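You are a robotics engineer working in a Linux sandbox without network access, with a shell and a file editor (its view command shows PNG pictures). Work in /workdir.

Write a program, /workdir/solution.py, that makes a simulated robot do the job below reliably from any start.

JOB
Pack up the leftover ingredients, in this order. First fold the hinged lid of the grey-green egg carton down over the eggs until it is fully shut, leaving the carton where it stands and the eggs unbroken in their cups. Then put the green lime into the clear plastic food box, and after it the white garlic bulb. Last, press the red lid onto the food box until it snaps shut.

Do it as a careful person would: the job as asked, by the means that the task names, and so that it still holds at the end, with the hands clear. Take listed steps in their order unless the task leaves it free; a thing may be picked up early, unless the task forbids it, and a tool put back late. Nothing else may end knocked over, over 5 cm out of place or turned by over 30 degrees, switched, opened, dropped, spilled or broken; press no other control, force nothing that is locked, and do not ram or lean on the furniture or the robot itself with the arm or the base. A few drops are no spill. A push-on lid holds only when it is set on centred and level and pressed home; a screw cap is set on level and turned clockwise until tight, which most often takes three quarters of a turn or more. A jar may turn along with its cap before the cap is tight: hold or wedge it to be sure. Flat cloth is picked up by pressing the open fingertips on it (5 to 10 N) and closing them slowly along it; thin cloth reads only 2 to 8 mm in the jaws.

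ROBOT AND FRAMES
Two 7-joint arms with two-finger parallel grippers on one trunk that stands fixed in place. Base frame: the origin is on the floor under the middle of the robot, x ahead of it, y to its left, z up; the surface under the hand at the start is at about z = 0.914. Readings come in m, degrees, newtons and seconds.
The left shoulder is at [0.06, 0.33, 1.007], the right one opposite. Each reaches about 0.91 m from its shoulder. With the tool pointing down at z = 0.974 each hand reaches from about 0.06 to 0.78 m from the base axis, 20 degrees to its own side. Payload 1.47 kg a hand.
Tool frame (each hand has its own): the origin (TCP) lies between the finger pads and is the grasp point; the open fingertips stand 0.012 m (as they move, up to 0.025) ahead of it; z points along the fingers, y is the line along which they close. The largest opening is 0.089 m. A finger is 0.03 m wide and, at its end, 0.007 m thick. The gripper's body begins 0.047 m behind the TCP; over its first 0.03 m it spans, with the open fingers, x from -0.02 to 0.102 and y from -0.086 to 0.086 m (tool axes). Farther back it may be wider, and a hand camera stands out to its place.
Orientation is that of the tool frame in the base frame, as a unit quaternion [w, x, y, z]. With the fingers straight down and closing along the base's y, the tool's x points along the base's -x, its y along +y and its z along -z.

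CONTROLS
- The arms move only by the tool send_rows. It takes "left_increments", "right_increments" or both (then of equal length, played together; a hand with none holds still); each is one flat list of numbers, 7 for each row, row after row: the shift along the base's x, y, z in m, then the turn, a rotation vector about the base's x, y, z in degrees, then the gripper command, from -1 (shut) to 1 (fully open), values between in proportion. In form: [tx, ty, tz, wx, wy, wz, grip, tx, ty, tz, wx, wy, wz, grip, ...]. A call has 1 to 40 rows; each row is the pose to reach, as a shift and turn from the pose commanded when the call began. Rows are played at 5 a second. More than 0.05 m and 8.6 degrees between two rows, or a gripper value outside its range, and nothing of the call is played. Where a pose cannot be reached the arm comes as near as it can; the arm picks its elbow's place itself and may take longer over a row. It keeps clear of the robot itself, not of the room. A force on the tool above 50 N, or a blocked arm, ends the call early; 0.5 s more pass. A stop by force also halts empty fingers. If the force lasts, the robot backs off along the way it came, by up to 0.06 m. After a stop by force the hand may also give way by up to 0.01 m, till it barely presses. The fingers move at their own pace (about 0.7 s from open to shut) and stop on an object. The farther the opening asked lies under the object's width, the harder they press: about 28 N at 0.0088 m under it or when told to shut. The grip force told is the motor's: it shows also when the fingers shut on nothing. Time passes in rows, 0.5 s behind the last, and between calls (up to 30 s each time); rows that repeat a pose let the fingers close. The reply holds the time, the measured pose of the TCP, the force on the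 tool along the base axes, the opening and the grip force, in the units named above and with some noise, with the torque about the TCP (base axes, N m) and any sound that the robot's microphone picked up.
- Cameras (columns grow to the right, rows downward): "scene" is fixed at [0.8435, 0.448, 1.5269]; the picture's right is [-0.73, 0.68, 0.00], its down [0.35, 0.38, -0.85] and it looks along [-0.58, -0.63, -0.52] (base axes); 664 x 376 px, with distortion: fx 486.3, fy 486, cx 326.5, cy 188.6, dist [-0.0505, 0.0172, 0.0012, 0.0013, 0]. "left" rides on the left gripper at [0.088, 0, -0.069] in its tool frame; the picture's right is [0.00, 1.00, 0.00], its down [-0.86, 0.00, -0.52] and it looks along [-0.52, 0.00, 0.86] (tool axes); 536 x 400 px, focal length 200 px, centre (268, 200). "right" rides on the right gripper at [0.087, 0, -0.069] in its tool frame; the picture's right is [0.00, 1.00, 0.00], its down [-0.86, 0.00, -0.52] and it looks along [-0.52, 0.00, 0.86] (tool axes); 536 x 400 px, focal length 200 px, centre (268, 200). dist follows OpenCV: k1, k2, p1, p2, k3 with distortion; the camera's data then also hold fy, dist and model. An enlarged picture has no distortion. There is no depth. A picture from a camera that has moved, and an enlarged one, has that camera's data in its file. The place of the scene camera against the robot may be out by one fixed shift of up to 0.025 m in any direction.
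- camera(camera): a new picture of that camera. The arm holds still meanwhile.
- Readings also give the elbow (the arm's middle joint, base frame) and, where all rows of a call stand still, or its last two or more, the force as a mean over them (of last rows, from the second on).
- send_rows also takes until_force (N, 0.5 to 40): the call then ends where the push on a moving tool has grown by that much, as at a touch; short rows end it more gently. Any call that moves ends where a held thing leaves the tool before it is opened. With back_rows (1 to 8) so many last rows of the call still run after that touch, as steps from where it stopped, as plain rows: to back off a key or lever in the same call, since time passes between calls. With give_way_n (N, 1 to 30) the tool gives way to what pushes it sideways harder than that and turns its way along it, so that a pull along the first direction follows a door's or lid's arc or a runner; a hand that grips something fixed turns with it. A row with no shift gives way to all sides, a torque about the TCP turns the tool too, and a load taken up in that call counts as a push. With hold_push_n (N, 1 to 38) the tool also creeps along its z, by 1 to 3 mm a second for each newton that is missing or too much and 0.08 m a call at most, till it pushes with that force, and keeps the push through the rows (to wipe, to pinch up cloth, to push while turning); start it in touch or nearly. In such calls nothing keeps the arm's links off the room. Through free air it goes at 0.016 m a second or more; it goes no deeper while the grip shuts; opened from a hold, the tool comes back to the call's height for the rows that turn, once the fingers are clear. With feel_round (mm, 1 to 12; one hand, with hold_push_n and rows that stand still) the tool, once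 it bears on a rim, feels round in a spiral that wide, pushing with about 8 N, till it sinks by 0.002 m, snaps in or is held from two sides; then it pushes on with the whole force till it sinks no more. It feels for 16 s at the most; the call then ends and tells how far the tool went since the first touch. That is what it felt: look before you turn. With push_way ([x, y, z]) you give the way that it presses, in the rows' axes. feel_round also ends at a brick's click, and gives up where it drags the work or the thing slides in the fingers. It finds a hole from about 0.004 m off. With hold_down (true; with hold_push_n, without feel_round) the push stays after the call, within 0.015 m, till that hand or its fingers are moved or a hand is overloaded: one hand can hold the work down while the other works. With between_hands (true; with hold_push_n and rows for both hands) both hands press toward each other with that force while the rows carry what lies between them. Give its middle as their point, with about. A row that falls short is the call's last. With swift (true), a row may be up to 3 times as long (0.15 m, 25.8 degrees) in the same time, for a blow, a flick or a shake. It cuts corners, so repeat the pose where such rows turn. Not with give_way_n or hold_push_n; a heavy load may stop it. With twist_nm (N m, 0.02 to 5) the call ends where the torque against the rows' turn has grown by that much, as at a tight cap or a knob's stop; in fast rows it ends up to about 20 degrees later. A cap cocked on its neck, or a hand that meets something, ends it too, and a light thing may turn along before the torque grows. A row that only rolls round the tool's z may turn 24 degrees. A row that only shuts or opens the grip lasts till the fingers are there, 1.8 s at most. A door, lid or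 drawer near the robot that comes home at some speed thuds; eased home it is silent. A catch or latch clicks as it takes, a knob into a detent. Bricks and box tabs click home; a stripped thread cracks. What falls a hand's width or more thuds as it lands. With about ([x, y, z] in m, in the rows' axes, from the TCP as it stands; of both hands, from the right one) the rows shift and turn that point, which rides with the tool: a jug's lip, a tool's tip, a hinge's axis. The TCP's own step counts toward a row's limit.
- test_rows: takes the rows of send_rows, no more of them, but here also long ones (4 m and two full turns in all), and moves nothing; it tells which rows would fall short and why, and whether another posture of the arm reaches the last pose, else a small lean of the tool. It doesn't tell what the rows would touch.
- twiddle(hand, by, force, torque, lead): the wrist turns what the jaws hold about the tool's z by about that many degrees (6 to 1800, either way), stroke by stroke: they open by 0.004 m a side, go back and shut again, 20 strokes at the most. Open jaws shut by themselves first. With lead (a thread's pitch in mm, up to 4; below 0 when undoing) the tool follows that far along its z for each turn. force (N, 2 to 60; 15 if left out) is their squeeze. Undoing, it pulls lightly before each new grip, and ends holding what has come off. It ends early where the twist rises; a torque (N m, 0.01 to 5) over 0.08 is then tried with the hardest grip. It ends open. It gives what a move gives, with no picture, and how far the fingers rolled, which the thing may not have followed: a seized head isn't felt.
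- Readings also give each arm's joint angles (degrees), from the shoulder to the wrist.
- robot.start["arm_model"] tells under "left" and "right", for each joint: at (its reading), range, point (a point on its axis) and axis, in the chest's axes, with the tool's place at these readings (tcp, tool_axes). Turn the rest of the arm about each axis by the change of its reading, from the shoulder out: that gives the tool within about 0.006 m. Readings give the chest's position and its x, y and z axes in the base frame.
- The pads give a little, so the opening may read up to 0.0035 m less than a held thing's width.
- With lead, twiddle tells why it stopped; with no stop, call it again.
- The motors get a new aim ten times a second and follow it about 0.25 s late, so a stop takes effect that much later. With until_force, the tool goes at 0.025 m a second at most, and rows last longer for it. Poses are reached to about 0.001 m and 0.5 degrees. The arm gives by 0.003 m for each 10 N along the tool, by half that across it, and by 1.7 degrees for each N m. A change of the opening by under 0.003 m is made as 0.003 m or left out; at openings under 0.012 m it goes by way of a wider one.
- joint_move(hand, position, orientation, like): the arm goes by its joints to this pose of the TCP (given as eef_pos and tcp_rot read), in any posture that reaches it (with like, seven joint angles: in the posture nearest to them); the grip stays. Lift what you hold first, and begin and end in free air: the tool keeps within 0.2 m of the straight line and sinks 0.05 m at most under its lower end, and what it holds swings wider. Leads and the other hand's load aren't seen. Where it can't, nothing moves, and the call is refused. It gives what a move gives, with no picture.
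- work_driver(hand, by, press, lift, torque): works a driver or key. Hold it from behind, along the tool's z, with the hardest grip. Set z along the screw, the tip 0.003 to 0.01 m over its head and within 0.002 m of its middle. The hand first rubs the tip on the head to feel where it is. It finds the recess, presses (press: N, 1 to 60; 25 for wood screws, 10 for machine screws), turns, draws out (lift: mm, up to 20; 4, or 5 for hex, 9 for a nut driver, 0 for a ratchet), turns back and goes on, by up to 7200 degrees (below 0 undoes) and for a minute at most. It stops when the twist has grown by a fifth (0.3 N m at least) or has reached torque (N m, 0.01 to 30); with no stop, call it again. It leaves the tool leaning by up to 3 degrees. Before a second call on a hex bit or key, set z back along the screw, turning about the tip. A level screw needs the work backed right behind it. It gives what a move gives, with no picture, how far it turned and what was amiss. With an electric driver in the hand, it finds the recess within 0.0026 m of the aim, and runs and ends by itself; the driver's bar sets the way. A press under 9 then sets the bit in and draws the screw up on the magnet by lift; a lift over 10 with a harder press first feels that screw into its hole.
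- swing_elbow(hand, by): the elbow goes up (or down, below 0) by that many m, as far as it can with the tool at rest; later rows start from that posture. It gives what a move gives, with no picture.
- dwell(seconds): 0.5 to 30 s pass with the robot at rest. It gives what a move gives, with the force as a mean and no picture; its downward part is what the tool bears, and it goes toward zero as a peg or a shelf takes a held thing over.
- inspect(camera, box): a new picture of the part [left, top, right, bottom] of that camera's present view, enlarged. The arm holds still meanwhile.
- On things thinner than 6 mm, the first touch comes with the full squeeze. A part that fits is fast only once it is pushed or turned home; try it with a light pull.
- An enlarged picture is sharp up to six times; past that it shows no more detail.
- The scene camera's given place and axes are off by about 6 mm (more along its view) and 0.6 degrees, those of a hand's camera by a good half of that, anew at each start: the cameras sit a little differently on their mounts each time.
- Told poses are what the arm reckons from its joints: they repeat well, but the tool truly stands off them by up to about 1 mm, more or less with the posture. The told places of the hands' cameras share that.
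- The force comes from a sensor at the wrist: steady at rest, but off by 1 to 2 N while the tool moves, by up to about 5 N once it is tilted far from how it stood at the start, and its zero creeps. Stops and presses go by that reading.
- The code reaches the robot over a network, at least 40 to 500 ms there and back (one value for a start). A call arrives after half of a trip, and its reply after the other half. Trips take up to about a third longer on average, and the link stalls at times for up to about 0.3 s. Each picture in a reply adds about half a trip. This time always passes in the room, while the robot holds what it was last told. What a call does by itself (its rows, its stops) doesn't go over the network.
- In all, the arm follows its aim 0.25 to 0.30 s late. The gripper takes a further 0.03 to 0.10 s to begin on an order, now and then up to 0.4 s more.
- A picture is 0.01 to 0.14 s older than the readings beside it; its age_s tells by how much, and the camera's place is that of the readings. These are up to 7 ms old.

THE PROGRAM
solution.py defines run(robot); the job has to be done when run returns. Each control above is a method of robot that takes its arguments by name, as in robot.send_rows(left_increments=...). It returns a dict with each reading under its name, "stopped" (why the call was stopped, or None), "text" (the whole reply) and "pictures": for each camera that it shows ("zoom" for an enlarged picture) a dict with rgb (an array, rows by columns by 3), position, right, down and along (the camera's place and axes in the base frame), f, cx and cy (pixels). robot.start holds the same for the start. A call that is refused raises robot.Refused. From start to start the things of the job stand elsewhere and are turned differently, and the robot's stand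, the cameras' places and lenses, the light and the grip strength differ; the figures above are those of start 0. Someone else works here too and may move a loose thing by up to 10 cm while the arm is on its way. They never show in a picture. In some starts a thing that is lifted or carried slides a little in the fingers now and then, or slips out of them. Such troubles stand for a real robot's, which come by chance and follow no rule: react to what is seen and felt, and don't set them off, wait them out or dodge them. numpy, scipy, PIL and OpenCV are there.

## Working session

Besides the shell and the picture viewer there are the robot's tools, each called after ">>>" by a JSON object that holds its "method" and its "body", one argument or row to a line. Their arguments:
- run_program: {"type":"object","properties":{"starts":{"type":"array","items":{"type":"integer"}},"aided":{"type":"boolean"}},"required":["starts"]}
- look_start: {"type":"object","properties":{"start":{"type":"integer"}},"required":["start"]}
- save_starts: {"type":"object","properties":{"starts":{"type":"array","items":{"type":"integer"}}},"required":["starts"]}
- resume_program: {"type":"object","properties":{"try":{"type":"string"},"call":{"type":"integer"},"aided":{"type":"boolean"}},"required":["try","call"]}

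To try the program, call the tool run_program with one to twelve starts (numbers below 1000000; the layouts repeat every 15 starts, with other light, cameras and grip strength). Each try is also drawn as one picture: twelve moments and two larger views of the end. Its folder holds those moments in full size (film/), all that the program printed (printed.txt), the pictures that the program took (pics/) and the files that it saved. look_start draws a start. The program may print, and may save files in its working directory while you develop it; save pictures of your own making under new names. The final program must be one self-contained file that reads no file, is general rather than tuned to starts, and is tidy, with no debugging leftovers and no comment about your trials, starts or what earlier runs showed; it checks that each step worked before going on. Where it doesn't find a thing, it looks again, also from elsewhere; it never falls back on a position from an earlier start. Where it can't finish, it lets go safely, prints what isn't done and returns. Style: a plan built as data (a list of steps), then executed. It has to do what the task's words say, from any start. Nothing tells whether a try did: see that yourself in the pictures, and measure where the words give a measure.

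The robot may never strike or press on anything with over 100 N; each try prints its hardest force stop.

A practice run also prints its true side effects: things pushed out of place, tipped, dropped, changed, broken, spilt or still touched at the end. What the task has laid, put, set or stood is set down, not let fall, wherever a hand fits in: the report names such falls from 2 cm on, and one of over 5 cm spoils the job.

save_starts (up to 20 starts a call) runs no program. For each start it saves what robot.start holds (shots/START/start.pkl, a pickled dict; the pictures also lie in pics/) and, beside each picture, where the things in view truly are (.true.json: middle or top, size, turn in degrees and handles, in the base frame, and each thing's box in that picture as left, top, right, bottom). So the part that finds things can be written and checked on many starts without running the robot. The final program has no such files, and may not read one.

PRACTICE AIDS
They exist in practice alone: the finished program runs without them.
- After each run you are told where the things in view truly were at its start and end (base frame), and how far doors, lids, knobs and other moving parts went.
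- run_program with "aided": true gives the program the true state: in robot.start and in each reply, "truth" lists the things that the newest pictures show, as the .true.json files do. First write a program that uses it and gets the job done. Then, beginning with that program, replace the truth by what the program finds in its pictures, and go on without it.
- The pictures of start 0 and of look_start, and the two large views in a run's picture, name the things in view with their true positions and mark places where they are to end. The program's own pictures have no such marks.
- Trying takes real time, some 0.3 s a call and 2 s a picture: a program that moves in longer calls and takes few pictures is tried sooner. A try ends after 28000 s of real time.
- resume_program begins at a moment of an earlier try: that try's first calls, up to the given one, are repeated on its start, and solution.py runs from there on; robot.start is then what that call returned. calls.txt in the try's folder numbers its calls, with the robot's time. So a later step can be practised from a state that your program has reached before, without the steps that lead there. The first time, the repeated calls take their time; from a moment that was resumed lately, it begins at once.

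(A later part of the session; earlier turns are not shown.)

```bash
cd /workdir; ls runs/015_start22; cat runs/015_start22/log.txt | cut -c1-260
```

```text
calls.txt
film
film.png
log.txt
pics
printed.txt
solution.py
  2     2     ! left [0.4439, 0.1937, 1.2149] [18.8, -6.8, 0.5, 82.9, 0.4, 103.8, -108.8] 1.3041 ['taken']
  2     2 carton_in  -> [(0.4786 0.2266 0.9140 y-90.6 t0.0) 76.8858]
  4     6     ! left [0.472, 0.231, 1.1545] [10.8, -7.8, 2.4, 94.4, 0.5, 93.8, -20.6] 1.3039 ['taken']
  4     6 carton_in  -> [(0.4808 0.2290 0.9140 y-90.3 t0.0) 75.5064]
  6     9     ! left [0.5857, 0.2286, 1.1268] [10.2, 13.8, 1.1, 73.3, -0.5, 92.8, 10.7] 1.279 ['taken']
  6     9 carton_in  -> [(0.4787 0.2313 0.9140 y-89.1 t0.0) 73.0856]
  8    20     ! left [0.4581, 0.2286, 1.0363] [11.2, -13.5, 2.7, 119.8, 0.7, 73.3, 13.6] 1.3039 ['heard: click']
 10    26 feel left 0.0089 at (0.4556 0.2294 1.0084 y-0.6 t0.3) -> True
 13    30     ! left [0.4737, 0.2338, 1.1556] [12.9, -7.9, 0.0, 94.5, 0.2, 93.5, -20.3] 1.3039 ['taken']
 13    30 carton_in  -> [(0.4822 0.2298 0.9140 y-90.0 t0.0) 6.4436]
 16    36     ! right [0.4615, -0.0958, 1.2647] [53.5, 10.0, -29.2, 55.4, 5.3, 112.0, -88.4] 1.288 ['taken']
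 16    36       truth lime [0.404, -0.388, 0.937] -118.0 0
 16    36       truth food box [0.62, -0.135, 0.944] 29.0 0
 16    36       truth garlic bulb [0.551, -0.341, 0.94] -153.0 0
 16    36       truth lid [0.37, -0.196, 0.922] -90.0 0
 16    36       truth egg box [0.48, 0.23, 0.931] -90.0 0
 16    36 recognise food box -> 0.49 (0.6236 -0.1371 0.9140 y25.5 t0.0)
 16    36 recognise red lid -> 0.99 (0.3741 -0.1926 0.9140 y89.8 t0.0)
 16    36 recognise lime -> 0.75 (0.4071 -0.3813 0.9140 y55.0 t0.0)
 16    36 recognise garlic bulb -> 0.88 (0.5517 -0.3372 0.9140 y45.0 t0.0)
 18    41     ! right [0.3435, -0.1917, 1.0462] [43.5, -33.1, -13.1, 133.1, -7.6, 79.6, 34.0] 1.2801 ['taken']
 18    41 recognise red lid -> 0.97 (0.3677 -0.1979 0.9140 y89.8 t0.0)
 20    46     ! right [0.3715, -0.2064, 1.1182] [71.7, -34.8, -33.9, 116.6, -18.6, 93.2, -71.5] 1.272 ['taken']
 22    50     ! right [0.3342, -0.2124, 1.027] [46.1, -37.7, -17.4, 138.4, -10.7, 78.3, 11.4] 1.2691 ['taken']
 24    53     ! right [0.3574, -0.1727, 1.0578] [27.3, -27.9, 0.4, 128.4, 0.3, 79.5, 94.0] 1.2911 ['taken']
 24    53 calibrate  -> [[-0.0022 -0.0021 -0.0038 -0.0067 -0.0028 -0.0015] 0.0002]
 26    56     ! right [0.6108, -0.1106, 1.0905] [23.0, 26.9, -1.9, 60.6, 0.7, 92.8, 86.0] 1.245 ['taken']
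 26    56 recognise food box -> 0.80 (0.6195 -0.1348 0.9140 y29.1 t0.0)
 26    56 contents  -> {}
 28    59     ! right [0.382, -0.3633, 1.0758] [15.1, -31.6, -15.5, 126.9, -8.0, 83.7, 37.4] 1.2831 ['taken']
 28    59 recognise lime -> 0.98 (0.4027 -0.3896 0.9140 y48.7 t0.0)
 30    63     ! right [0.4033, -0.3894, 1.0076] [31.3, -30.8, -33.9, 133.6, -17.4, 73.8, -38.4] 1.2808 ['taken']
 30    63 still_there lime 0.89 (0.4033 -0.3886 0.9140 y61.8 t0.0) was (0.4027 -0.3896 0.9140 y48.7 t0.0) -> True
 31    67 feel left 0.0011 at (0.4021 -0.3905 0.9479 y44.9 t0.1) -> False
 32    69 set_jaws 0.000 gap 0.0448 at (0.4022 -0.3902 0.9486 y44.9 t0.3) -> None
 35    75     ! right [0.5909, -0.1509, 1.0261] [35.6, 28.4, -23.7, 69.8, 8.3, 93.8, 74.2] 1.2419 ['taken']
 35    75       truth lime [0.591, -0.154, 1.015] 136.0 10
 35    75 still_there food box 0.47 (0.6213 -0.1379 0.9140 y33.3 t0.0) was (0.6195 -0.1348 0.9140 y29.1 t0.0) -> True
 36    79 feel left 0.0004 at (0.5903 -0.1515 0.9596 y-60.9 t10.1) -> False
 37    82 feel left 0.0107 at (0.5896 -0.1512 0.9541 y-60.9 t10.1) -> True
 38    83 set_jaws 0.053 gap 0.0524 at (0.5897 -0.1511 0.9541 y-60.9 t10.1) -> None
 42    88     ! right [0.6049, -0.1078, 1.0906] [36.5, 26.5, -21.8, 62.9, 9.3, 92.1, 78.2] 1.2479 ['taken']
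 42    88       truth lime [0.588, -0.146, 0.941] 139.0 30
 42    88       truth food box [0.616, -0.137, 0.944] 29.0 0
 42    88 recognise food box -> 0.80 (0.6154 -0.1375 0.9140 y29.1 t0.0)
 42    88 contents  -> {lime:(-0.0294 0.0060 0.0040 y102.7 t0.0)}
 44    90     ! right [0.6011, -0.1122, 1.0912] [36.8, 24.9, -21.9, 65.1, 8.9, 91.4, 78.0] 1.2519 ['taken']
 44    90 recognise food box -> 0.81 (0.6155 -0.1375 0.9140 y29.1 t0.0)
 44    90 contents  -> {lime:(-0.0294 0.0061 0.0040 y102.0 t0.0)}
 46    92     ! right [0.5299, -0.3153, 1.0689] [29.2, -2.0, -26.8, 102.2, -0.9, 79.6, 47.3] 1.3011 ['taken']
 46    92 recognise garlic bulb -> 0.91 (0.5509 -0.3409 0.9140 y-0.0 t0.0)
 48    95     ! right [0.551, -0.3415, 1.0088] [25.6, 3.1, -27.7, 106.8, 1.6, 70.4, -2.4] 1.2969 ['taken']
 48    95 still_there garlic bulb 0.66 (0.5519 -0.3411 0.9140 y-0.0 t0.0) was (0.5509 -0.3409 0.9140 y-0.0 t0.0) -> True
 49    99 feel left 0.0013 at (0.5517 -0.3413 0.9467 y0.3 t0.0) -> False
 50   101 set_jaws 0.000 gap 0.0560 at (0.5516 -0.3412 0.9468 y0.3 t0.1) -> None
 53   106     ! right [0.6405, -0.1236, 1.0272] [39.9, 20.9, -26.0, 84.9, 12.0, 66.2, 73.2] 1.2639 ['taken']
 53   106       truth garlic bulb [0.64, -0.123, 1.02] 146.0 10
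 53   106 still_there food box 0.51 (0.6166 -0.1403 0.9140 y25.5 t0.0) was (0.6155 -0.1375 0.9140 y29.1 t0.0) -> True
 54   109 feel left 0.0157 at (0.6399 -0.1248 0.9751 y-60.8 t9.9) -> True
 54   109 PRINT put the garlic bulb into the food box: the fruit did not get to the bottom of the box
 57   118 feel left 0.0005 at (0.5514 -0.3408 0.9619 y0.5 t0.6) -> False
 58   122 feel left 0.0052 at (0.5520 -0.3409 0.9470 y0.5 t0.3) -> True
 59   123 set_jaws 0.070 gap 0.0696 at (0.5520 -0.3409 0.9470 y0.5 t0.3) -> None
 62   129     ! right [0.6017, -0.1114, 1.0908] [35.2, 25.1, -19.7, 64.5, 8.2, 91.7, 78.6] 1.2509 ['taken']
 62   129       truth lime [0.586, -0.148, 0.941] 139.0 30
 62   129       truth garlic bulb [0.551, -0.342, 0.94] -152.0 0
 62   129 recognise food box -> 0.77 (0.6155 -0.1372 0.9140 y29.2 t0.0)
 62   129 contents  -> {lime:(-0.0318 0.0060 0.0040 y96.5 t0.0)}
 64   131     ! right [0.5498, -0.3113, 1.0701] [29.5, 2.3, -28.2, 97.6, 1.4, 80.2, 90.8] 1.2979 ['taken']
 64   131 recognise garlic bulb -> 0.91 (0.5511 -0.3415 0.9140 y-0.0 t0.0)
 66   135     ! right [0.5517, -0.3416, 1.0075] [23.9, 3.1, -25.9, 106.9, 1.5, 70.2, -2.4] 1.297 ['taken']
 66   135 still_there garlic bulb 0.65 (0.5523 -0.3416 0.9140 y-0.0 t0.0) was (0.5511 -0.3415 0.9140 y-0.0 t0.0) -> True
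 67   139 feel left 0.0002 at (0.5513 -0.3415 0.9476 y-0.2 t0.2) -> False
 68   141 set_jaws 0.000 gap 0.0560 at (0.5513 -0.3414 0.9479 y-0.2 t0.2) -> None
 71   146     ! right [0.6401, -0.1235, 1.0275] [39.8, 21.0, -25.9, 84.7, 11.9, 66.5, 72.8] 1.2628 ['taken']
 71   146       truth garlic bulb [0.641, -0.123, 1.019] 147.0 9
 71   146 still_there food box 0.50 (0.6166 -0.1400 0.9140 y25.7 t0.0) was (0.6155 -0.1372 0.9140 y29.2 t0.0) -> True
 72   150 feel left 0.0008 at (0.6399 -0.1242 0.9589 y-60.9 t9.6) -> False
 73   153 feel left 0.0101 at (0.6395 -0.1234 0.9535 y-60.9 t9.6) -> True
 74   154 set_jaws 0.064 gap 0.0644 at (0.6394 -0.1236 0.9534 y-60.9 t9.6) -> None
 78   159     ! right [0.6014, -0.1112, 1.0908] [38.3, 25.0, -24.1, 65.5, 10.0, 91.0, 77.4] 1.2521 ['taken']
 78   159       truth lime [0.58, -0.149, 0.941] 135.0 30
 78   159       truth food box [0.619, -0.135, 0.944] 29.0 0
 78   159       truth garlic bulb [0.646, -0.119, 0.944] 147.0 0
 78   159 recognise food box -> 0.82 (0.6181 -0.1348 0.9140 y28.5 t0.0)
 78   159 contents  -> {lime:(-0.0418 0.0060 0.0040 y94.9 t0.0), garlic bulb:(0.0340 -0.0040 0.0040 y0.0 t0.0)}
 80   162     ! right [0.337, -0.1981, 1.0479] [48.7, -35.7, -17.1, 133.8, -10.2, 81.1, 36.3] 1.274 ['taken']
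 80   162 recognise red lid -> 0.97 (0.3693 -0.1961 0.9140 y89.8 t0.0)
 83   167     ! right [0.6045, -0.1083, 1.0909] [38.3, 27.1, -25.0, 62.4, 11.2, 93.0, 77.6] 1.2459 ['taken']
 83   167 recognise food box -> 0.81 (0.6180 -0.1348 0.9140 y28.6 t0.0)
 83   167 contents  -> {lime:(-0.0418 0.0059 0.0040 y102.3 t0.0), garlic bulb:(0.0340 -0.0020 0.0040 y0.0 t0.0)}
 83   167 choose_grip  -> [(0.6180 -0.1348 0.9140 y28.6 t0.0) (0.0000 -0.0423 0.0381 y-0.0 t0.0)]
 85   173     ! right [0.411, -0.1965, 0.9774] [44.6, -19.8, -21.6, 133.7, -7.6, 65.2, -62.4] 1.2992 ['taken']
 85   173 still_there red lid 0.89 (0.3693 -0.1957 0.9140 y89.7 t0.0) was (0.3693 -0.1961 0.9140 y89.8 t0.0) -> True
 86   175 feel left 0.0005 at (0.4119 -0.1959 0.9579 y89.8 t0.3) -> False
 87   177 feel left 0.0027 at (0.4115 -0.1960 0.9518 y89.8 t0.3) -> True
 88   179 set_jaws 0.000 gap 0.0120 at (0.4116 -0.1960 0.9523 y89.8 t0.1) -> None
 90   181     ! right [0.4113, -0.1962, 1.0368] [44.0, -21.3, -19.7, 125.3, -7.1, 75.1, -62.4] 1.2981 ['taken']
 90   181       truth lid [0.368, -0.196, 1.007] -90.0 0
 90   181 grip_shown 0.82 d [-0.012   1.2738 -0.7847] rot [ 0.8  1.  -0. ] -> (0.0000 -0.0423 0.0381 y-0.0 t0.0)
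 92   185     ! right [0.6354, -0.165, 1.0379] [24.1, 34.6, -26.6, 60.8, 32.1, 97.0, -26.7] 1.2209 ['taken']
 92   185       truth lid [0.611, -0.121, 1.024] -151.0 20
 92   185 grip_shown 0.75 d [-0.5382  0.9569 -0.8699] rot [-0.2  0.9 -0.2] -> (0.0000 -0.0423 0.0381 y-0.0 t0.0)
 92   185 still_there food box 0.34 (0.6175 -0.1346 0.9140 y28.6 t0.0) was (0.6180 -0.1348 0.9140 y28.6 t0.0) -> True
 95   192 feel left 0.0011 at (0.6433 -0.1805 1.0079 y28.6 t20.1) -> False
 97   198 feel left 0.0054 at (0.6359 -0.1675 1.0045 y28.2 t0.3) -> True
 98   199 set_jaws 0.024 gap 0.0240 at (0.6359 -0.1675 1.0044 y28.2 t0.3) -> None
102   205     ! right [0.6036, -0.1098, 1.0991] [50.5, 31.7, -47.4, 60.5, 22.8, 96.3, 71.9] 1.238 ['taken']
102   205       truth lime [0.576, -0.144, 0.941] 135.0 30
102   205       truth food box [0.615, -0.13, 0.944] 28.0 0
102   205       truth garlic bulb [0.643, -0.114, 0.944] 146.0 0
102   205       truth lid [0.615, -0.13, 0.975] -152.0 0
102   205 recognise red lid -> 0.99 (0.6149 -0.1299 0.9666 y27.9 t0.9)
105   208     ! right [0.6149, -0.1308, 1.0232] [53.4, 29.8, -47.4, 77.0, 21.6, 82.2, 69.4] 1.2441 ['taken']
105   208 still_there red lid 0.84 (0.6150 -0.1301 0.9666 y27.7 t0.9) was (0.6149 -0.1299 0.9666 y27.9 t0.9) -> True
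106   213 feel left 0.0073 at (0.6150 -0.1299 1.0036 y-62.3 t0.5) -> True
107   217 push 12 z 1.0032 F [-2.2, -0.5, 11.3]  -> None
108   220     ! right [0.6156, -0.1301, 1.0019] [53.9, 29.8, -46.7, 80.6, 21.7, 78.5, 69.1] 1.2431 ['heard: snap']
108   220 push 20 z 1.0019 F [-5.1, -0.9, 20.0] heard: snap -> None
113   226     ! right [0.6006, -0.1032, 1.0993] [49.9, 30.8, -44.6, 60.8, 21.1, 95.8, 73.7] 1.24 ['taken']
113   226       truth lime [0.577, -0.144, 0.941] 135.0 30
113   226       truth food box [0.616, -0.13, 0.944] 28.0 0
113   226       truth garlic bulb [0.644, -0.114, 0.944] 146.0 0
113   226       truth lid [0.616, -0.13, 0.973] -152.0 0
113   226 recognise red lid -> 0.98 (0.6155 -0.1298 0.9655 y27.9 t1.3)
113   226 PRINT All done.
```

```bash
cd /workdir; cat runs/015_start28/log.txt | cut -c1-220 | sed -n 1,200p
```

```text
  2     2     ! left [0.4444, 0.1929, 1.2154] [23.8, -6.7, -3.8, 82.7, -0.2, 103.9, -108.6] 1.3041 ['taken']
  2     2 carton_in  -> [(0.4816 0.1320 0.9140 y-90.4 t0.0) 74.1433]
  4     6     ! left [0.4749, 0.1381, 1.1548] [22.6, -1.2, 2.1, 87.2, 0.2, 94.4, -20.1] 1.3011 ['taken']
  4     6 carton_in  -> [(0.4788 0.1317 0.9140 y-90.4 t0.0) 74.7253]
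  6    10     ! left [0.5835, 0.1312, 1.1264] [22.1, 20.0, -1.7, 64.7, 0.3, 95.2, 20.1] 1.264 ['taken']
  6    10 carton_in  -> [(0.4784 0.1323 0.9140 y-89.7 t0.0) 72.9472]
  8    20     ! left [0.4579, 0.1316, 1.0394] [24.8, -6.6, 1.5, 112.3, 0.3, 74.4, 26.1] 1.304 ['heard: click']
 10    26 feel left 0.0081 at (0.4536 0.1321 1.0084 y-0.6 t0.2) -> True
 13    31     ! left [0.4732, 0.1383, 1.1552] [24.5, -2.2, 0.4, 88.5, 0.0, 93.3, -20.4] 1.3019 ['taken']
 13    31 carton_in  -> [(0.4792 0.1328 0.9140 y-90.0 t0.0) 0.0000]
 16    37     ! right [0.4614, -0.0954, 1.2638] [56.8, 10.2, -33.3, 55.7, 5.9, 111.9, -88.8] 1.288 ['taken']
 16    37       truth lime [0.608, -0.281, 0.937] 97.0 0
 16    37       truth food box [0.527, -0.141, 0.944] -114.0 0
 16    37       truth garlic bulb [0.63, -0.455, 0.94] 118.0 0
 16    37       truth lid [0.37, -0.293, 0.922] -90.0 0
 16    37       truth egg box [0.48, 0.13, 0.931] -90.0 0
 16    37 recognise food box -> 0.91 (0.5263 -0.1458 0.9140 y65.6 t0.0)
 16    37 recognise red lid -> 0.98 (0.3701 -0.2960 0.9140 y90.0 t0.0)
 16    37 recognise lime -> 0.98 (0.6052 -0.2821 0.9140 y85.4 t0.0)
 16    37 recognise garlic bulb -> 0.49 (0.6311 -0.4635 0.9140 y90.0 t0.0)
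 18    43     ! right [0.3398, -0.296, 1.0473] [35.3, -42.5, -19.7, 137.2, -13.5, 83.6, 21.8] 1.2559 ['taken']
 18    43 recognise red lid -> 0.98 (0.3678 -0.2930 0.9140 y90.2 t0.0)
 20    47     ! right [0.369, -0.302, 1.1174] [65.2, -44.1, -36.1, 119.3, -24.7, 98.3, -63.0] 1.2471 ['taken']
 22    51     ! right [0.3314, -0.2979, 1.0273] [37.1, -45.1, -21.4, 141.4, -15.4, 81.9, 17.1] 1.2479 ['taken']
 24    55     ! right [0.3649, -0.2654, 1.0578] [15.5, -33.0, -2.5, 132.0, -1.7, 80.8, 97.0] 1.2807 ['taken']
 24    55 calibrate  -> [[ 0.0001 -0.0025 -0.0033 -0.003   0.0062  0.0032] 0.0001]
 26    58     ! right [0.4994, -0.1331, 1.0912] [26.1, 1.1, -1.9, 95.3, -0.1, 84.0, 48.4] 1.2989 ['taken']
 26    58 recognise food box -> 0.93 (0.5271 -0.1424 0.9140 y65.5 t0.0)
 26    58 contents  -> {}
 28    61     ! right [0.5758, -0.2802, 1.0757] [14.5, 8.2, -10.1, 89.2, 1.8, 82.8, 8.6] 1.29 ['taken']
 28    61 recognise lime -> 0.99 (0.6084 -0.2811 0.9140 y93.5 t0.0)
 30    65     ! right [0.6075, -0.2813, 1.0086] [7.4, 14.3, -2.7, 92.1, 0.7, 73.5, -80.2] 1.2781 ['taken']
 30    65 still_there lime 0.97 (0.6086 -0.2805 0.9140 y95.7 t0.0) was (0.6084 -0.2811 0.9140 y93.5 t0.0) -> True
 31    69 feel left 0.0012 at (0.6088 -0.2812 0.9465 y84.7 t0.2) -> False
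 32    71 set_jaws 0.000 gap 0.0441 at (0.6087 -0.2812 0.9468 y84.7 t0.0) -> None
 35    77     ! right [0.5129, -0.1726, 1.0266] [27.9, 6.3, -5.6, 98.7, -6.4, 82.5, 47.7] 1.2929 ['taken']
 35    77       truth lime [0.511, -0.174, 1.017] -13.0 10
 35    77 still_there food box 0.56 (0.5294 -0.1431 0.9140 y69.1 t0.0) was (0.5271 -0.1424 0.9140 y65.5 t0.0) -> True
 36    82 feel left 0.0004 at (0.5133 -0.1733 0.9592 y-24.7 t10.1) -> False
 37    85 feel left 0.0082 at (0.5134 -0.1730 0.9516 y-24.7 t10.1) -> True
 38    86 set_jaws 0.052 gap 0.0521 at (0.5134 -0.1730 0.9516 y-24.7 t10.1) -> None
 42    91     ! right [0.5002, -0.13, 1.0918] [28.0, 1.1, -3.5, 95.3, -0.2, 83.5, 48.8] 1.2988 ['taken']
 42    91       truth lime [0.508, -0.18, 0.941] -14.0 0
 42    91       truth food box [0.525, -0.146, 0.944] -115.0 0
 42    91 recognise food box -> 0.89 (0.5253 -0.1469 0.9140 y65.5 t0.0)
 42    91 contents  -> {lime:(-0.0374 -0.0005 0.0040 y-81.6 t0.0)}
 44    93     ! right [0.4974, -0.1344, 1.0899] [27.7, 0.3, -3.7, 96.4, 0.3, 83.3, 48.6] 1.3 ['taken']
 44    93 recognise food box -> 0.90 (0.5250 -0.1469 0.9140 y65.5 t0.0)
 44    93 contents  -> {lime:(-0.0375 -0.0004 0.0040 y-81.7 t0.0)}
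 46    97     ! right [0.6018, -0.4638, 1.0715] [1.8, 17.4, -19.8, 78.6, 6.1, 85.0, -18.1] 1.272 ['taken']
 46    97 recognise garlic bulb -> 0.86 (0.6306 -0.4565 0.9140 y44.8 t0.0)
 48    99     ! right [0.6306, -0.4563, 1.0067] [3.2, 22.5, -20.0, 82.4, 7.6, 76.2, -7.0] 1.2589 ['taken']
 48    99 still_there garlic bulb 0.63 (0.6312 -0.4567 0.9140 y44.8 t0.0) was (0.6306 -0.4565 0.9140 y44.8 t0.0) -> True
 49   103 feel left 0.0009 at (0.6303 -0.4571 0.9470 y-10.1 t0.2) -> False
 50   105 set_jaws 0.000 gap 0.0560 at (0.6301 -0.4570 0.9476 y-10.1 t0.2) -> None
 53   111     ! right [0.5363, -0.1209, 1.0268] [25.0, 2.3, -4.1, 106.5, 7.7, 64.2, 42.4] 1.2978 ['taken']
 53   111       truth garlic bulb [0.536, -0.12, 1.019] 104.0 10
 53   111 still_there food box 0.50 (0.5278 -0.1479 0.9140 y61.1 t0.0) was (0.5250 -0.1469 0.9140 y65.5 t0.0) -> True
 54   115 feel left 0.0006 at (0.5368 -0.1221 0.9591 y-24.4 t9.8) -> False
 55   118 feel left 0.0110 at (0.5371 -0.1216 0.9544 y-24.4 t9.8) -> True
 56   119 set_jaws 0.064 gap 0.0636 at (0.5370 -0.1218 0.9542 y-24.6 t9.9) -> None
 60   125     ! right [0.4977, -0.1349, 1.091] [25.7, 0.1, -1.9, 96.5, 0.4, 83.1, 48.6] 1.3001 ['taken']
 60   125       truth lime [0.506, -0.183, 0.941] -16.0 0
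 60   125       truth food box [0.526, -0.144, 0.944] -115.0 0
 60   125       truth garlic bulb [0.539, -0.117, 0.944] 101.0 0
 60   125 recognise food box -> 0.93 (0.5257 -0.1450 0.9140 y65.4 t0.0)
 60   125 contents  -> {lime:(-0.0429 0.0002 0.0040 y91.1 t0.0), garlic bulb:(0.0280 -0.0060 0.0040 y0.0 t0.0)}
 62   128     ! right [0.3378, -0.2927, 1.0473] [23.5, -40.4, -11.1, 137.5, -7.4, 82.4, 15.4] 1.264 ['taken']
 62   128 recognise red lid -> 0.98 (0.3706 -0.2939 0.9140 y90.0 t0.0)
 65   132     ! right [0.4992, -0.1317, 1.0917] [24.9, 0.8, -0.6, 95.6, 0.0, 83.6, 48.7] 1.299 ['taken']
 65   132 recognise food box -> 0.92 (0.5258 -0.1451 0.9140 y65.4 t0.0)
 65   132 contents  -> {lime:(-0.0429 0.0003 0.0040 y91.2 t0.0), garlic bulb:(0.0280 -0.0060 0.0040 y0.0 t0.0)}
 65   132 choose_grip  -> [(0.5258 -0.1451 0.9140 y65.4 t0.0) (0.0000 -0.0423 0.0381 y-0.0 t0.0)]
 67   137     ! right [0.4121, -0.2946, 0.9766] [29.1, -24.5, -20.9, 137.5, -9.0, 65.9, -76.1] 1.294 ['taken']
 67   137 still_there red lid 0.87 (0.3712 -0.2939 0.9140 y89.8 t0.0) was (0.3706 -0.2939 0.9140 y90.0 t0.0) -> True
 68   140 feel left 0.0003 at (0.4131 -0.2941 0.9581 y89.7 t0.3) -> False
 69   142 feel left 0.0035 at (0.4130 -0.2941 0.9526 y90.3 t0.4) -> True
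 70   144 set_jaws 0.000 gap 0.0120 at (0.4130 -0.2940 0.9529 y90.3 t0.4) -> None
 72   147     ! right [0.4126, -0.2937, 1.0376] [29.0, -25.8, -18.7, 128.7, -8.7, 76.2, -76.2] 1.292 ['taken']
 72   147       truth lid [0.37, -0.293, 1.004] -90.0 2
 72   147 grip_shown 0.80 d [-0.0061 -1.1692 -4.009 ] rot [-0.5  0.9  0.6] -> (-0.0011 -0.0415 0.0417 y-0.6 t1.0)
 72   147 PRINT press the red lid onto the food box: the lid has slid in the jaws
 73   151 feel left 0.0005 at (0.4130 -0.2938 0.9666 y89.7 t0.4) -> False
 74   154 feel left 0.0123 at (0.4125 -0.2941 0.9594 y89.8 t0.2) -> True
 75   156 set_jaws 0.026 gap 0.0256 at (0.4126 -0.2941 0.9597 y89.8 t0.2) -> None
 78   162     ! right [0.3406, -0.2941, 1.0466] [7.4, -39.0, 0.0, 137.6, 0.0, 81.4, 7.2] 1.268 ['taken']
 78   162       truth lid [0.37, -0.293, 0.922] -90.0 0
 78   162 recognise red lid -> 0.99 (0.3705 -0.2943 0.9140 y89.8 t0.0)
 81   166     ! right [0.4987, -0.1327, 1.0903] [8.3, 0.9, 16.1, 95.5, -0.2, 83.8, 49.1] 1.2989 ['taken']
 81   166 recognise food box -> 0.91 (0.5260 -0.1451 0.9140 y65.4 t0.0)
 81   166 contents  -> {lime:(-0.0430 0.0003 0.0040 y91.0 t0.0), garlic bulb:(0.0280 -0.0060 0.0040 y0.0 t0.0)}
 81   166 choose_grip  -> [(0.5260 -0.1451 0.9140 y65.4 t0.0) (0.0000 -0.0423 0.0381 y-0.0 t0.0)]
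 83   171     ! right [0.4123, -0.295, 0.9776] [11.6, -22.7, -5.3, 137.3, -2.2, 65.6, -82.1] 1.2971 ['taken']
 83   171 still_there red lid 0.87 (0.3713 -0.2940 0.9140 y89.5 t0.0) was (0.3705 -0.2943 0.9140 y89.8 t0.0) -> True
 84   174 feel left 0.0006 at (0.4128 -0.2940 0.9577 y89.7 t0.3) -> False
 85   176 feel left 0.0033 at (0.4130 -0.2943 0.9524 y89.7 t0.3) -> True
 86   178 set_jaws 0.000 gap 0.0120 at (0.4130 -0.2943 0.9528 y89.7 t0.3) -> None
 88   181     ! right [0.4129, -0.2944, 1.0377] [11.9, -24.5, -5.1, 129.0, -2.0, 75.2, -82.0] 1.2951 ['taken']
 88   181       truth lid [0.37, -0.293, 1.007] -90.0 0
 88   181 grip_shown 0.78 d [ 0.3491 -0.1577 -0.6523] rot [ 0.1  0.4 -0.1] -> (0.0000 -0.0423 0.0381 y-0.0 t0.0)
 89   183     ! right [0.4768, -0.235, 1.0377] [13.3, -4.1, -2.8, 108.7, 4.4, 82.5, -69.6] 1.303 ['stopped in row 4 (right hand): the held thing left the tool; the commanded pose is now the measured one']
 89   183 PRINT press the red lid onto the food box: the right hand did not get through: stopped in row 4 (right hand): the held thing left the tool; the commanded pose is now the measured one
 92   188     ! right [0.3404, -0.2944, 1.0474] [0.1, -39.1, 4.9, 137.4, 3.4, 81.7, 4.0] 1.2668 ['taken']
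 92   188       truth lid [0.38, -0.253, 0.922] -78.0 0
 92   188 recognise red lid -> 0.99 (0.3804 -0.2545 0.9140 y102.0 t0.0)
 95   191     ! right [0.3508, -0.2609, 1.0469] [4.6, -35.9, 6.6, 135.4, 3.7, 80.2, -2.8] 1.275 ['taken']
 95   191 recognise red lid -> 0.97 (0.3804 -0.2544 0.9140 y102.1 t0.0)
 98   195     ! right [0.4986, -0.1318, 1.0909] [2.1, 0.5, 22.4, 96.1, -0.2, 83.1, 49.0] 1.3001 ['taken']
 98   195 recognise food box -> 0.90 (0.5259 -0.1451 0.9140 y65.4 t0.0)
 98   195 contents  -> {lime:(-0.0429 0.0003 0.0040 y91.8 t0.0), garlic bulb:(0.0280 -0.0060 0.0040 y0.0 t0.0)}
 98   195 choose_grip  -> [(0.5259 -0.1451 0.9140 y65.4 t0.0) (0.0000 -0.0423 0.0381 y-0.0 t0.0)]
100   201     ! right [0.4222, -0.246, 0.977] [8.6, -19.2, 4.0, 134.5, 1.4, 64.7, -90.7] 1.3009 ['taken']
100   201 still_there red lid 0.88 (0.3810 -0.2538 0.9140 y101.8 t0.0) was (0.3804 -0.2544 0.9140 y102.1 t0.0) -> True
101   203 feel left 0.0005 at (0.4214 -0.2453 0.9578 y101.9 t0.2) -> False
102   206 feel left 0.0035 at (0.4219 -0.2453 0.9526 y101.9 t0.2) -> True
103   207 set_jaws 0.000 gap 0.0120 at (0.4218 -0.2454 0.9530 y101.9 t0.4) -> None
105   210     ! right [0.4211, -0.245, 1.0371] [8.9, -21.1, 3.7, 126.3, 1.3, 74.7, -89.9] 1.2991 ['taken']
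105   210       truth lid [0.379, -0.252, 1.004] -78.0 3
105   210 grip_shown 0.83 d [ 0.3367 -0.6264 -3.8694] rot [-2.3  0.6  0.2] -> (-0.0009 -0.0433 0.0402 y-0.2 t2.4)
105   210 PRINT press the red lid onto the food box: the lid has slid in the jaws
106   215 feel left 0.0007 at (0.4223 -0.2453 0.9667 y102.3 t0.1) -> False
107   218 feel left 0.0104 at (0.4217 -0.2458 0.9575 y102.3 t0.1) -> True
108   220 set_jaws 0.026 gap 0.0256 at (0.4218 -0.2458 0.9577 y102.3 t0.1) -> None
111   226     ! right [0.3509, -0.2612, 1.0478] [-6.5, -37.1, 14.5, 135.1, 8.9, 81.1, -8.3] 1.271 ['taken']
111   226       truth lid [0.38, -0.254, 0.922] -78.0 0
111   226 recognise red lid -> 0.97 (0.3803 -0.2550 0.9140 y102.6 t0.0)
114   230     ! right [0.4994, -0.1326, 1.0904] [-12.5, 1.0, 36.9, 95.8, -0.3, 83.4, 49.1] 1.299 ['taken']
114   230 recognise food box -> 0.92 (0.5260 -0.1451 0.9140 y65.4 t0.0)
114   230 contents  -> {lime:(-0.0429 0.0004 0.0040 y91.0 t0.0), garlic bulb:(0.0280 -0.0060 0.0040 y0.0 t0.0)}
114   230 choose_grip  -> [(0.5260 -0.1451 0.9140 y65.4 t0.0) (0.0000 -0.0423 0.0381 y-0.0 t0.0)]
116   236     ! right [0.4209, -0.2454, 0.978] [-4.0, -20.4, 15.3, 134.8, 6.2, 64.8, -94.6] 1.299 ['taken']
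116   236 still_there red lid 0.87 (0.3811 -0.2539 0.9140 y102.3 t0.0) was (0.3803 -0.2550 0.9140 y102.6 t0.0) -> True
117   238 feel left 0.0008 at (0.4217 -0.2465 0.9579 y102.8 t0.4) -> False
118   241 feel left 0.0036 at (0.4215 -0.2455 0.9527 y102.7 t0.3) -> True
119   242 set_jaws 0.000 gap 0.0120 at (0.4216 -0.2455 0.9531 y102.8 t0.4) -> None
121   245     ! right [0.4216, -0.2454, 1.0374] [-3.3, -21.5, 13.9, 126.0, 5.3, 75.1, -94.5] 1.2981 ['taken']
121   245       truth lid [0.379, -0.254, 1.007] -77.0 0
121   245 grip_shown 0.84 d [ 0.2731  0.1934 -0.8164] rot [0.3 0.5 0.1] -> (0.0000 -0.0423 0.0381 y-0.0 t0.0)
123   248     ! right [0.5577, -0.1597, 1.0379] [0.6, 25.0, 17.4, 72.5, 6.0, 98.6, -47.8] 1.2509 ['taken']
123   248       truth lid [0.512, -0.137, 1.024] -115.0 20
123   248 grip_shown 0.71 d [ 0.674  -0.285  -0.5787] rot [ 0.2  0.7 -0. ] -> (0.0000 -0.0423 0.0381 y-0.0 t0.0)
123   248 still_there food box 0.26 (0.5260 -0.1449 0.9140 y65.4 t0.0) was (0.5260 -0.1451 0.9140 y65.4 t0.0) -> True
126   256 feel left 0.0006 at (0.5735 -0.1669 1.0066 y65.4 t20.2) -> False
128   262 feel left 0.0064 at (0.5604 -0.1604 1.0052 y65.3 t0.1) -> True
129   263 set_jaws 0.024 gap 0.0239 at (0.5604 -0.1603 1.0051 y65.3 t0.1) -> None
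133   270     ! right [0.4981, -0.1324, 1.0991] [9.2, 0.8, 15.4, 94.4, -0.6, 84.8, 49.1] 1.2992 ['taken']
133   270       truth lime [0.502, -0.181, 0.941] -15.0 0
133   270       truth food box [0.521, -0.141, 0.944] -115.0 0
133   270       truth garlic bulb [0.534, -0.114, 0.944] 101.0 0
133   270       truth lid [0.521, -0.141, 0.975] -115.0 0
133   270 recognise red lid -> 0.98 (0.5218 -0.1424 0.9660 y65.3 t0.3)
135   272     ! right [0.5221, -0.1425, 1.0236] [8.2, 4.3, 14.3, 102.6, -0.9, 73.5, 47.6] 1.295 ['taken']
135   272 still_there red lid 0.79 (0.5227 -0.1425 0.9661 y65.8 t0.3) was (0.5218 -0.1424 0.9660 y65.3 t0.3) -> True
136   278 feel left 0.0082 at (0.5223 -0.1422 1.0044 y-24.8 t0.3) -> True
137   282 push 12 z 1.0038 F [-2.9, -1.2, 11.9]  -> None
138   286 push 20 z 1.0035 F [-3.9, -1.7, 20.0]  -> None
139   289     ! right [0.5244, -0.1415, 1.0025] [8.3, 4.4, 14.2, 106.2, -1.0, 68.7, 47.6] 1.2951 ['heard: snap']
139   289 push 28 z 1.0025 F [-7.0, -3.0, 27.8] heard: snap -> None
144   296     ! right [0.4943, -0.1294, 1.0986] [9.7, 0.4, 15.3, 94.9, -0.2, 84.8, 49.8] 1.3 ['taken']
144   296       truth lime [0.501, -0.181, 0.941] -14.0 0
144   296       truth food box [0.52, -0.142, 0.944] -114.0 0
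144   296       truth garlic bulb [0.533, -0.114, 0.944] 102.0 0
144   296       truth lid [0.52, -0.142, 0.973] -114.0 0
144   296 recognise red lid -> 0.98 (0.5205 -0.1428 0.9650 y65.7 t0.2)
144   296 PRINT All done.
```

>>> {"method": "run_program", "body": {
  "starts": [30,31,32,33,34,35,36,39,40,41,42,44],
  "aided": true
}}

```text
start 30: the program ran to its end; ended at 259 s after 120 calls; force stops 0; side effects: none; picture: runs/016_start30/film.png
truly, at the start (base frame, m): egg box lid middle [0.493, 0.13, 1.007], turned to 75.0 degrees (shut 0.0, open 150.0); lime middle [0.513, -0.328, 0.937], turned 107.0 degrees; food box middle [0.541, -0.059, 0.944], turned -68.0 degrees; garlic bulb middle [0.594, -0.337, 0.94], turned 65.0 degrees; egg middle [0.405, 0.13, 0.947], turned 180.0 degrees; egg middle [0.405, 0.18, 0.947], turned 180.0 degrees; egg middle [0.455, 0.13, 0.947], turned 180.0 degrees; lid middle [0.32, -0.09, 0.922], turned -90.0 degrees; egg box middle [0.43, 0.13, 0.931], turned -90.0 degrees; egg middle [0.455, 0.18, 0.947], turned 180.0 degrees
truly, at the end (base frame, m): egg box lid middle [0.43, 0.13, 0.973], turned to -0.0 degrees (shut 0.0, open 150.0); lime middle [0.513, -0.328, 0.937], turned 107.0 degrees; food box middle [0.541, -0.059, 0.944], turned -68.0 degrees; garlic bulb middle [0.594, -0.337, 0.94], turned 65.0 degrees; egg box middle [0.43, 0.13, 0.931], turned -90.0 degrees
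truly, parts that move: egg box lid turns from 0 (shut) to 150 (open) degrees: 75 at the start, -0 to 75 on the way, -0 at the end
put the lime into the food box: the food box is not in sight
put the lime into the food box: the food box is not in sight
put the lime into the food box: the food box is not in sight
put the lime into the food box: the food box is not in sight
put the lime into the food box: the food box is not in sight
put the lime into the food box: the food box is not in sight
put the lime into the food box: the food box is not in sight
put the lime into the food box: the food box is not in sight
Not done: put the lime into the food box; put the garlic bulb into the food box; press the red lid onto the food box

start 31: the program ran to its end; ended at 165 s after 94 calls; force stops 0; side effects: none; picture: runs/016_start31/film.png
truly, at the start (base frame, m): egg box lid middle [0.593, 0.18, 1.007], turned to 75.0 degrees (shut 0.0, open 150.0); lime middle [0.588, -0.416, 0.937], turned -10.0 degrees; food box middle [0.701, -0.092, 0.944], turned 94.0 degrees; garlic bulb middle [0.583, -0.057, 0.94], turned -141.0 degrees; lid middle [0.462, -0.1, 0.922], turned -90.0 degrees; egg middle [0.505, 0.18, 0.947], turned 180.0 degrees; egg middle [0.505, 0.23, 0.947], turned 180.0 degrees; egg box middle [0.53, 0.18, 0.931], turned -90.0 degrees; egg middle [0.555, 0.18, 0.947], turned 180.0 degrees; egg middle [0.555, 0.23, 0.947], turned 180.0 degrees
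truly, at the end (base frame, m): egg box lid middle [0.53, 0.18, 0.973], turned to -0.0 degrees (shut 0.0, open 150.0); food box middle [0.704, -0.095, 0.944], turned 93.0 degrees; lid middle [0.704, -0.095, 0.973], turned 93.0 degrees; egg box middle [0.53, 0.18, 0.931], turned -90.0 degrees; oval serving platter middle [0.982, 0.114, 0.996], turned -97.0 degrees; big wooden board middle [1.008, 0.099, 0.96], turned -90.0 degrees; wok side grate middle [1.057, -0.197, 0.927], turned -90.0 degrees
truly, parts that move: egg box lid turns from 0 (shut) to 150 (open) degrees: 75 at the start, -0 to 75 on the way, -0 at the end
All done.

start 32: the program ran to its end; ended at 199 s after 95 calls; force stops 0; side effects: none; picture: runs/016_start32/film.png
truly, at the start (base frame, m): egg box lid middle [0.543, 0.18, 1.007], turned to 75.0 degrees (shut 0.0, open 150.0); lime middle [0.476, -0.021, 0.937], turned -4.0 degrees; food box middle [0.61, -0.132, 0.944], turned 8.0 degrees; garlic bulb middle [0.48, -0.306, 0.94], turned -16.0 degrees; egg middle [0.455, 0.18, 0.947], turned 180.0 degrees; egg middle [0.455, 0.23, 0.947], turned 180.0 degrees; egg middle [0.505, 0.18, 0.947], turned 180.0 degrees; egg box middle [0.48, 0.18, 0.931], turned -90.0 degrees; egg middle [0.505, 0.23, 0.947], turned 180.0 degrees; lid middle [0.37, -0.068, 0.922], turned -90.0 degrees
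truly, at the end (base frame, m): egg box lid middle [0.48, 0.18, 0.973], turned to -0.0 degrees (shut 0.0, open 150.0); lime middle [0.561, -0.138, 0.942], turned 102.0 degrees; food box middle [0.607, -0.129, 0.944], turned 8.0 degrees; garlic bulb middle [0.64, -0.124, 0.944], turned 77.0 degrees; lid middle [0.607, -0.129, 0.973], turned -172.0 degrees; burner cap middle [0.87, -0.198, 0.929], turned -90.0 degrees; egg box middle [0.48, 0.18, 0.931], turned -90.0 degrees; wok side grate middle [1.007, -0.197, 0.927], turned -90.0 degrees
truly, parts that move: egg box lid turns from 0 (shut) to 150 (open) degrees: 75 at the start, -0 to 75 on the way, -0 at the end
All done.

start 33: the program ran to its end; ended at 223 s after 107 calls; force stops 0; side effects: none; picture: runs/016_start33/film.png
truly, at the start (base frame, m): egg box lid middle [0.593, 0.13, 1.007], turned to 75.0 degrees (shut 0.0, open 150.0); lime middle [0.635, -0.381, 0.937], turned -85.0 degrees; food box middle [0.629, -0.1, 0.944], turned -177.0 degrees; garlic bulb middle [0.667, -0.485, 0.94], turned -143.0 degrees; lid middle [0.42, -0.092, 0.922], turned -90.0 degrees
truly, at the end (base frame, m): egg box lid middle [0.53, 0.13, 0.973], turned to -0.0 degrees (shut 0.0, open 150.0); food box middle [0.627, -0.095, 0.944], turned -177.0 degrees; lid middle [0.627, -0.095, 0.973], turned -177.0 degrees; egg box middle [0.53, 0.13, 0.931], turned -90.0 degrees; burner cap middle [0.92, -0.248, 0.929], turned -90.0 degrees; oval serving platter middle [0.982, 0.064, 0.996], turned -97.0 degrees; big wooden board middle [1.008, 0.049, 0.96], turned -90.0 degrees
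truly, parts that move: egg box lid turns from 0 (shut) to 150 (open) degrees: 75 at the start, -0 to 75 on the way, -0 at the end
press the red lid onto the food box: the right hand did not get through: stopped in row 9 (right hand): the held thing left the tool; the commanded pose is now the measured one
All done.

start 34: the program ran to its end; ended at 186 s after 95 calls; force stops 0; side effects: none; picture: runs/016_start34/film.png
truly, at the start (base frame, m): egg box lid middle [0.493, 0.18, 1.007], turned to 75.0 degrees (shut 0.0, open 150.0); lime middle [0.559, -0.238, 0.937], turned 152.0 degrees; food box middle [0.532, 0.002, 0.944], turned 178.0 degrees; garlic bulb middle [0.505, -0.377, 0.94], turned 62.0 degrees; egg middle [0.405, 0.18, 0.947], turned 180.0 degrees; egg middle [0.455, 0.18, 0.947], turned 180.0 degrees; egg middle [0.405, 0.23, 0.947], turned 180.0 degrees; lid middle [0.357, -0.1, 0.922], turned -90.0 degrees; egg box middle [0.43, 0.18, 0.931], turned -90.0 degrees; egg middle [0.455, 0.23, 0.947], turned 180.0 degrees
truly, at the end (base frame, m): egg box lid middle [0.43, 0.18, 0.973], turned to -0.0 degrees (shut 0.0, open 150.0); food box middle [0.532, 0.006, 0.944], turned 178.0 degrees; lid middle [0.532, 0.006, 0.973], turned 178.0 degrees; egg box middle [0.43, 0.18, 0.931], turned -90.0 degrees; burner cap middle [0.82, -0.198, 0.929], turned -90.0 degrees; oval serving platter middle [0.882, 0.114, 0.996], turned -97.0 degrees; big wooden board middle [0.908, 0.099, 0.96], turned -90.0 degrees
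truly, parts that move: egg box lid turns from 0 (shut) to 150 (open) degrees: 75 at the start, -0 to 75 on the way, -0 at the end
All done.

start 35: the program ran to its end; ended at 257 s after 118 calls; force stops 0; side effects: none; picture: runs/016_start35/film.png
truly, at the start (base frame, m): egg box lid middle [0.543, 0.18, 1.007], turned to 75.0 degrees (shut 0.0, open 150.0); lime middle [0.579, -0.311, 0.937], turned -87.0 degrees; food box middle [0.61, -0.065, 0.944], turned -84.0 degrees; garlic bulb middle [0.398, -0.222, 0.94], turned 97.0 degrees; lid middle [0.37, -0.064, 0.922], turned -90.0 degrees; egg middle [0.455, 0.18, 0.947], turned 180.0 degrees; egg middle [0.455, 0.23, 0.947], turned 180.0 degrees; egg middle [0.505, 0.18, 0.947], turned 180.0 degrees; egg box middle [0.48, 0.18, 0.931], turned -90.0 degrees; egg middle [0.505, 0.23, 0.947], turned 180.0 degrees
truly, at the end (base frame, m): egg box lid middle [0.48, 0.18, 0.973], turned to -0.0 degrees (shut 0.0, open 150.0); lid middle [0.615, -0.07, 0.973], turned -85.0 degrees; egg box middle [0.48, 0.18, 0.931], turned -90.0 degrees; big wooden board middle [0.958, 0.099, 0.96], turned -90.0 degrees
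truly, parts that move: egg box lid turns from 0 (shut) to 150 (open) degrees: 75 at the start, -0 to 75 on the way, -0 at the end
press the red lid onto the food box: the right hand did not get through: stopped in row 4 (right hand): the held thing left the tool; the commanded pose is now the measured one
All done.

start 36: the program ran to its end; ended at 174 s after 95 calls; force stops 0; side effects: none; picture: runs/016_start36/film.png
truly, at the start (base frame, m): egg box lid middle [0.593, 0.13, 1.007], turned to 75.0 degrees (shut 0.0, open 150.0); lime middle [0.538, -0.449, 0.937], turned -105.0 degrees; food box middle [0.61, -0.205, 0.944], turned -133.0 degrees; garlic bulb middle [0.714, -0.377, 0.94], turned 63.0 degrees; lid middle [0.42, -0.185, 0.922], turned -90.0 degrees; egg middle [0.505, 0.13, 0.947], turned 180.0 degrees; egg middle [0.505, 0.18, 0.947], turned 180.0 degrees; egg middle [0.555, 0.13, 0.947], turned 180.0 degrees; egg box middle [0.53, 0.13, 0.931], turned -90.0 degrees; egg middle [0.555, 0.18, 0.947], turned 180.0 degrees
truly, at the end (base frame, m): egg box lid middle [0.53, 0.13, 0.973], turned to -0.0 degrees (shut 0.0, open 150.0); lime middle [0.579, -0.244, 0.941], turned 151.0 degrees; food box middle [0.608, -0.208, 0.944], turned -133.0 degrees; garlic bulb middle [0.629, -0.182, 0.944], turned 26.0 degrees; lid middle [0.608, -0.208, 0.973], turned 47.0 degrees; egg box middle [0.53, 0.13, 0.931], turned -90.0 degrees; burner cap middle [0.92, -0.248, 0.929], turned -90.0 degrees
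truly, parts that move: egg box lid turns from 0 (shut) to 150 (open) degrees: 75 at the start, -0 to 75 on the way, -0 at the end
All done.

start 39: the program ran to its end; ended at 188 s after 95 calls; force stops 0; side effects: none; picture: runs/016_start39/film.png
truly, at the start (base frame, m): egg box lid middle [0.493, 0.13, 1.007], turned to 75.0 degrees (shut 0.0, open 150.0); lime middle [0.489, -0.462, 0.937], turned -105.0 degrees; food box middle [0.388, -0.051, 0.944], turned 1.0 degrees; garlic bulb middle [0.497, -0.146, 0.94], turned -84.0 degrees; lid middle [0.239, -0.15, 0.922], turned -90.0 degrees; egg middle [0.405, 0.13, 0.947], turned 180.0 degrees; egg middle [0.405, 0.181, 0.947], turned 180.0 degrees; egg middle [0.455, 0.13, 0.947], turned 180.0 degrees; egg middle [0.455, 0.181, 0.947], turned 180.0 degrees; egg box middle [0.43, 0.13, 0.931], turned -90.0 degrees
truly, at the end (base frame, m): egg box lid middle [0.43, 0.13, 0.973], turned to -0.0 degrees (shut 0.0, open 150.0); food box middle [0.38, -0.045, 0.944], turned 1.0 degrees; lid middle [0.38, -0.045, 0.973], turned -179.0 degrees; egg box middle [0.43, 0.13, 0.931], turned -90.0 degrees
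truly, parts that move: egg box lid turns from 0 (shut) to 150 (open) degrees: 75 at the start, -0 to 75 on the way, -0 at the end
All done.

start 40: the program ran to its end; ended at 187 s after 95 calls; force stops 0; side effects: none; picture: runs/016_start40/film.png
truly, at the start (base frame, m): egg box lid middle [0.543, 0.23, 1.007], turned to 75.0 degrees (shut 0.0, open 150.0); lime middle [0.45, -0.232, 0.937], turned 35.0 degrees; food box middle [0.6, -0.102, 0.944], turned 168.0 degrees; garlic bulb middle [0.658, -0.304, 0.94], turned -35.0 degrees; egg middle [0.455, 0.23, 0.947], turned 180.0 degrees; lid middle [0.315, -0.05, 0.922], turned -90.0 degrees; egg middle [0.505, 0.23, 0.947], turned 180.0 degrees; egg box middle [0.48, 0.23, 0.931], turned -90.0 degrees; egg middle [0.455, 0.281, 0.947], turned 180.0 degrees; egg middle [0.505, 0.281, 0.947], turned 180.0 degrees
truly, at the end (base frame, m): egg box lid middle [0.48, 0.23, 0.973], turned to -0.0 degrees (shut 0.0, open 150.0); food box middle [0.598, -0.096, 0.944], turned 167.0 degrees; lid middle [0.598, -0.096, 0.973], turned 167.0 degrees; burner cap middle [0.87, -0.148, 0.929], turned -90.0 degrees; egg box middle [0.48, 0.23, 0.931], turned -90.0 degrees; wok side grate middle [1.008, -0.147, 0.927], turned -90.0 degrees
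truly, parts that move: egg box lid turns from 0 (shut) to 150 (open) degrees: 75 at the start, -0 to 75 on the way, -0 at the end
All done.

start 41: the program ran to its end; ended at 182 s after 95 calls; force stops 0; side effects: none; picture: runs/016_start41/film.png
truly, at the start (base frame, m): egg box lid middle [0.493, 0.23, 1.007], turned to 75.0 degrees (shut 0.0, open 150.0); lime middle [0.564, -0.374, 0.937], turned 148.0 degrees; food box middle [0.548, -0.133, 0.944], turned 156.0 degrees; garlic bulb middle [0.546, -0.277, 0.94], turned -11.0 degrees; egg middle [0.405, 0.23, 0.947], turned 180.0 degrees; egg middle [0.455, 0.23, 0.947], turned 180.0 degrees; lid middle [0.32, -0.152, 0.922], turned -90.0 degrees; egg box middle [0.43, 0.23, 0.931], turned -90.0 degrees; egg middle [0.405, 0.281, 0.947], turned 180.0 degrees; egg middle [0.455, 0.281, 0.947], turned 180.0 degrees
truly, at the end (base frame, m): egg box lid middle [0.43, 0.23, 0.973], turned to -0.0 degrees (shut 0.0, open 150.0); food box middle [0.547, -0.127, 0.944], turned 156.0 degrees; lid middle [0.547, -0.127, 0.973], turned 156.0 degrees; burner cap middle [0.82, -0.148, 0.929], turned -90.0 degrees; egg box middle [0.43, 0.23, 0.931], turned -90.0 degrees
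truly, parts that move: egg box lid turns from 0 (shut) to 150 (open) degrees: 75 at the start, -0 to 75 on the way, -0 at the end
All done.

start 42: the program ran to its end; ended at 198 s after 95 calls; force stops 0; side effects: none; picture: runs/016_start42/film.png
truly, at the start (base frame, m): egg box lid middle [0.593, 0.18, 1.007], turned to 75.0 degrees (shut 0.0, open 150.0); lime middle [0.659, -0.251, 0.937], turned -20.0 degrees; food box middle [0.594, -0.068, 0.944], turned -19.0 degrees; garlic bulb middle [0.683, -0.39, 0.94], turned 25.0 degrees; egg middle [0.505, 0.18, 0.947], turned 180.0 degrees; egg middle [0.505, 0.23, 0.947], turned 180.0 degrees; egg middle [0.555, 0.18, 0.947], turned 180.0 degrees; egg box middle [0.53, 0.18, 0.931], turned -90.0 degrees; egg middle [0.555, 0.23, 0.947], turned 180.0 degrees; lid middle [0.42, -0.225, 0.922], turned -90.0 degrees
truly, at the end (base frame, m): egg box lid middle [0.53, 0.18, 0.973], turned to -0.0 degrees (shut 0.0, open 150.0); lime middle [0.561, -0.048, 0.941], turned 90.0 degrees; food box middle [0.596, -0.064, 0.944], turned -19.0 degrees; garlic bulb middle [0.625, -0.075, 0.944], turned 105.0 degrees; lid middle [0.596, -0.064, 0.973], turned 161.0 degrees; egg box middle [0.53, 0.18, 0.931], turned -90.0 degrees; burner cap middle [0.92, -0.198, 0.929], turned -90.0 degrees
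truly, parts that move: egg box lid turns from 0 (shut) to 150 (open) degrees: 75 at the start, -0 to 75 on the way, -0 at the end
All done.

start 44: the program ran to its end; ended at 169 s after 94 calls; force stops 0; side effects: none; picture: runs/016_start44/film.png
truly, at the start (base frame, m): egg box lid middle [0.543, 0.13, 1.007], turned to 75.0 degrees (shut 0.0, open 150.0); lime middle [0.457, -0.408, 0.937], turned -89.0 degrees; food box middle [0.621, -0.287, 0.944], turned -69.0 degrees; garlic bulb middle [0.551, -0.469, 0.94], turned -121.0 degrees; egg middle [0.455, 0.13, 0.947], turned 180.0 degrees; lid middle [0.37, -0.315, 0.922], turned -90.0 degrees; egg middle [0.505, 0.13, 0.947], turned 180.0 degrees; egg middle [0.455, 0.181, 0.947], turned 180.0 degrees; egg box middle [0.48, 0.13, 0.931], turned -90.0 degrees; egg middle [0.505, 0.181, 0.947], turned 180.0 degrees
truly, at the end (base frame, m): egg box lid middle [0.48, 0.13, 0.973], turned to -0.0 degrees (shut 0.0, open 150.0); food box middle [0.626, -0.285, 0.944], turned -69.0 degrees; lid middle [0.626, -0.285, 0.973], turned 111.0 degrees; egg box middle [0.48, 0.13, 0.931], turned -90.0 degrees; wok side grate middle [1.008, -0.247, 0.927], turned -90.0 degrees
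truly, parts that move: egg box lid turns from 0 (shut) to 150 (open) degrees: 75 at the start, -0 to 75 on the way, -0 at the end
All done.
```

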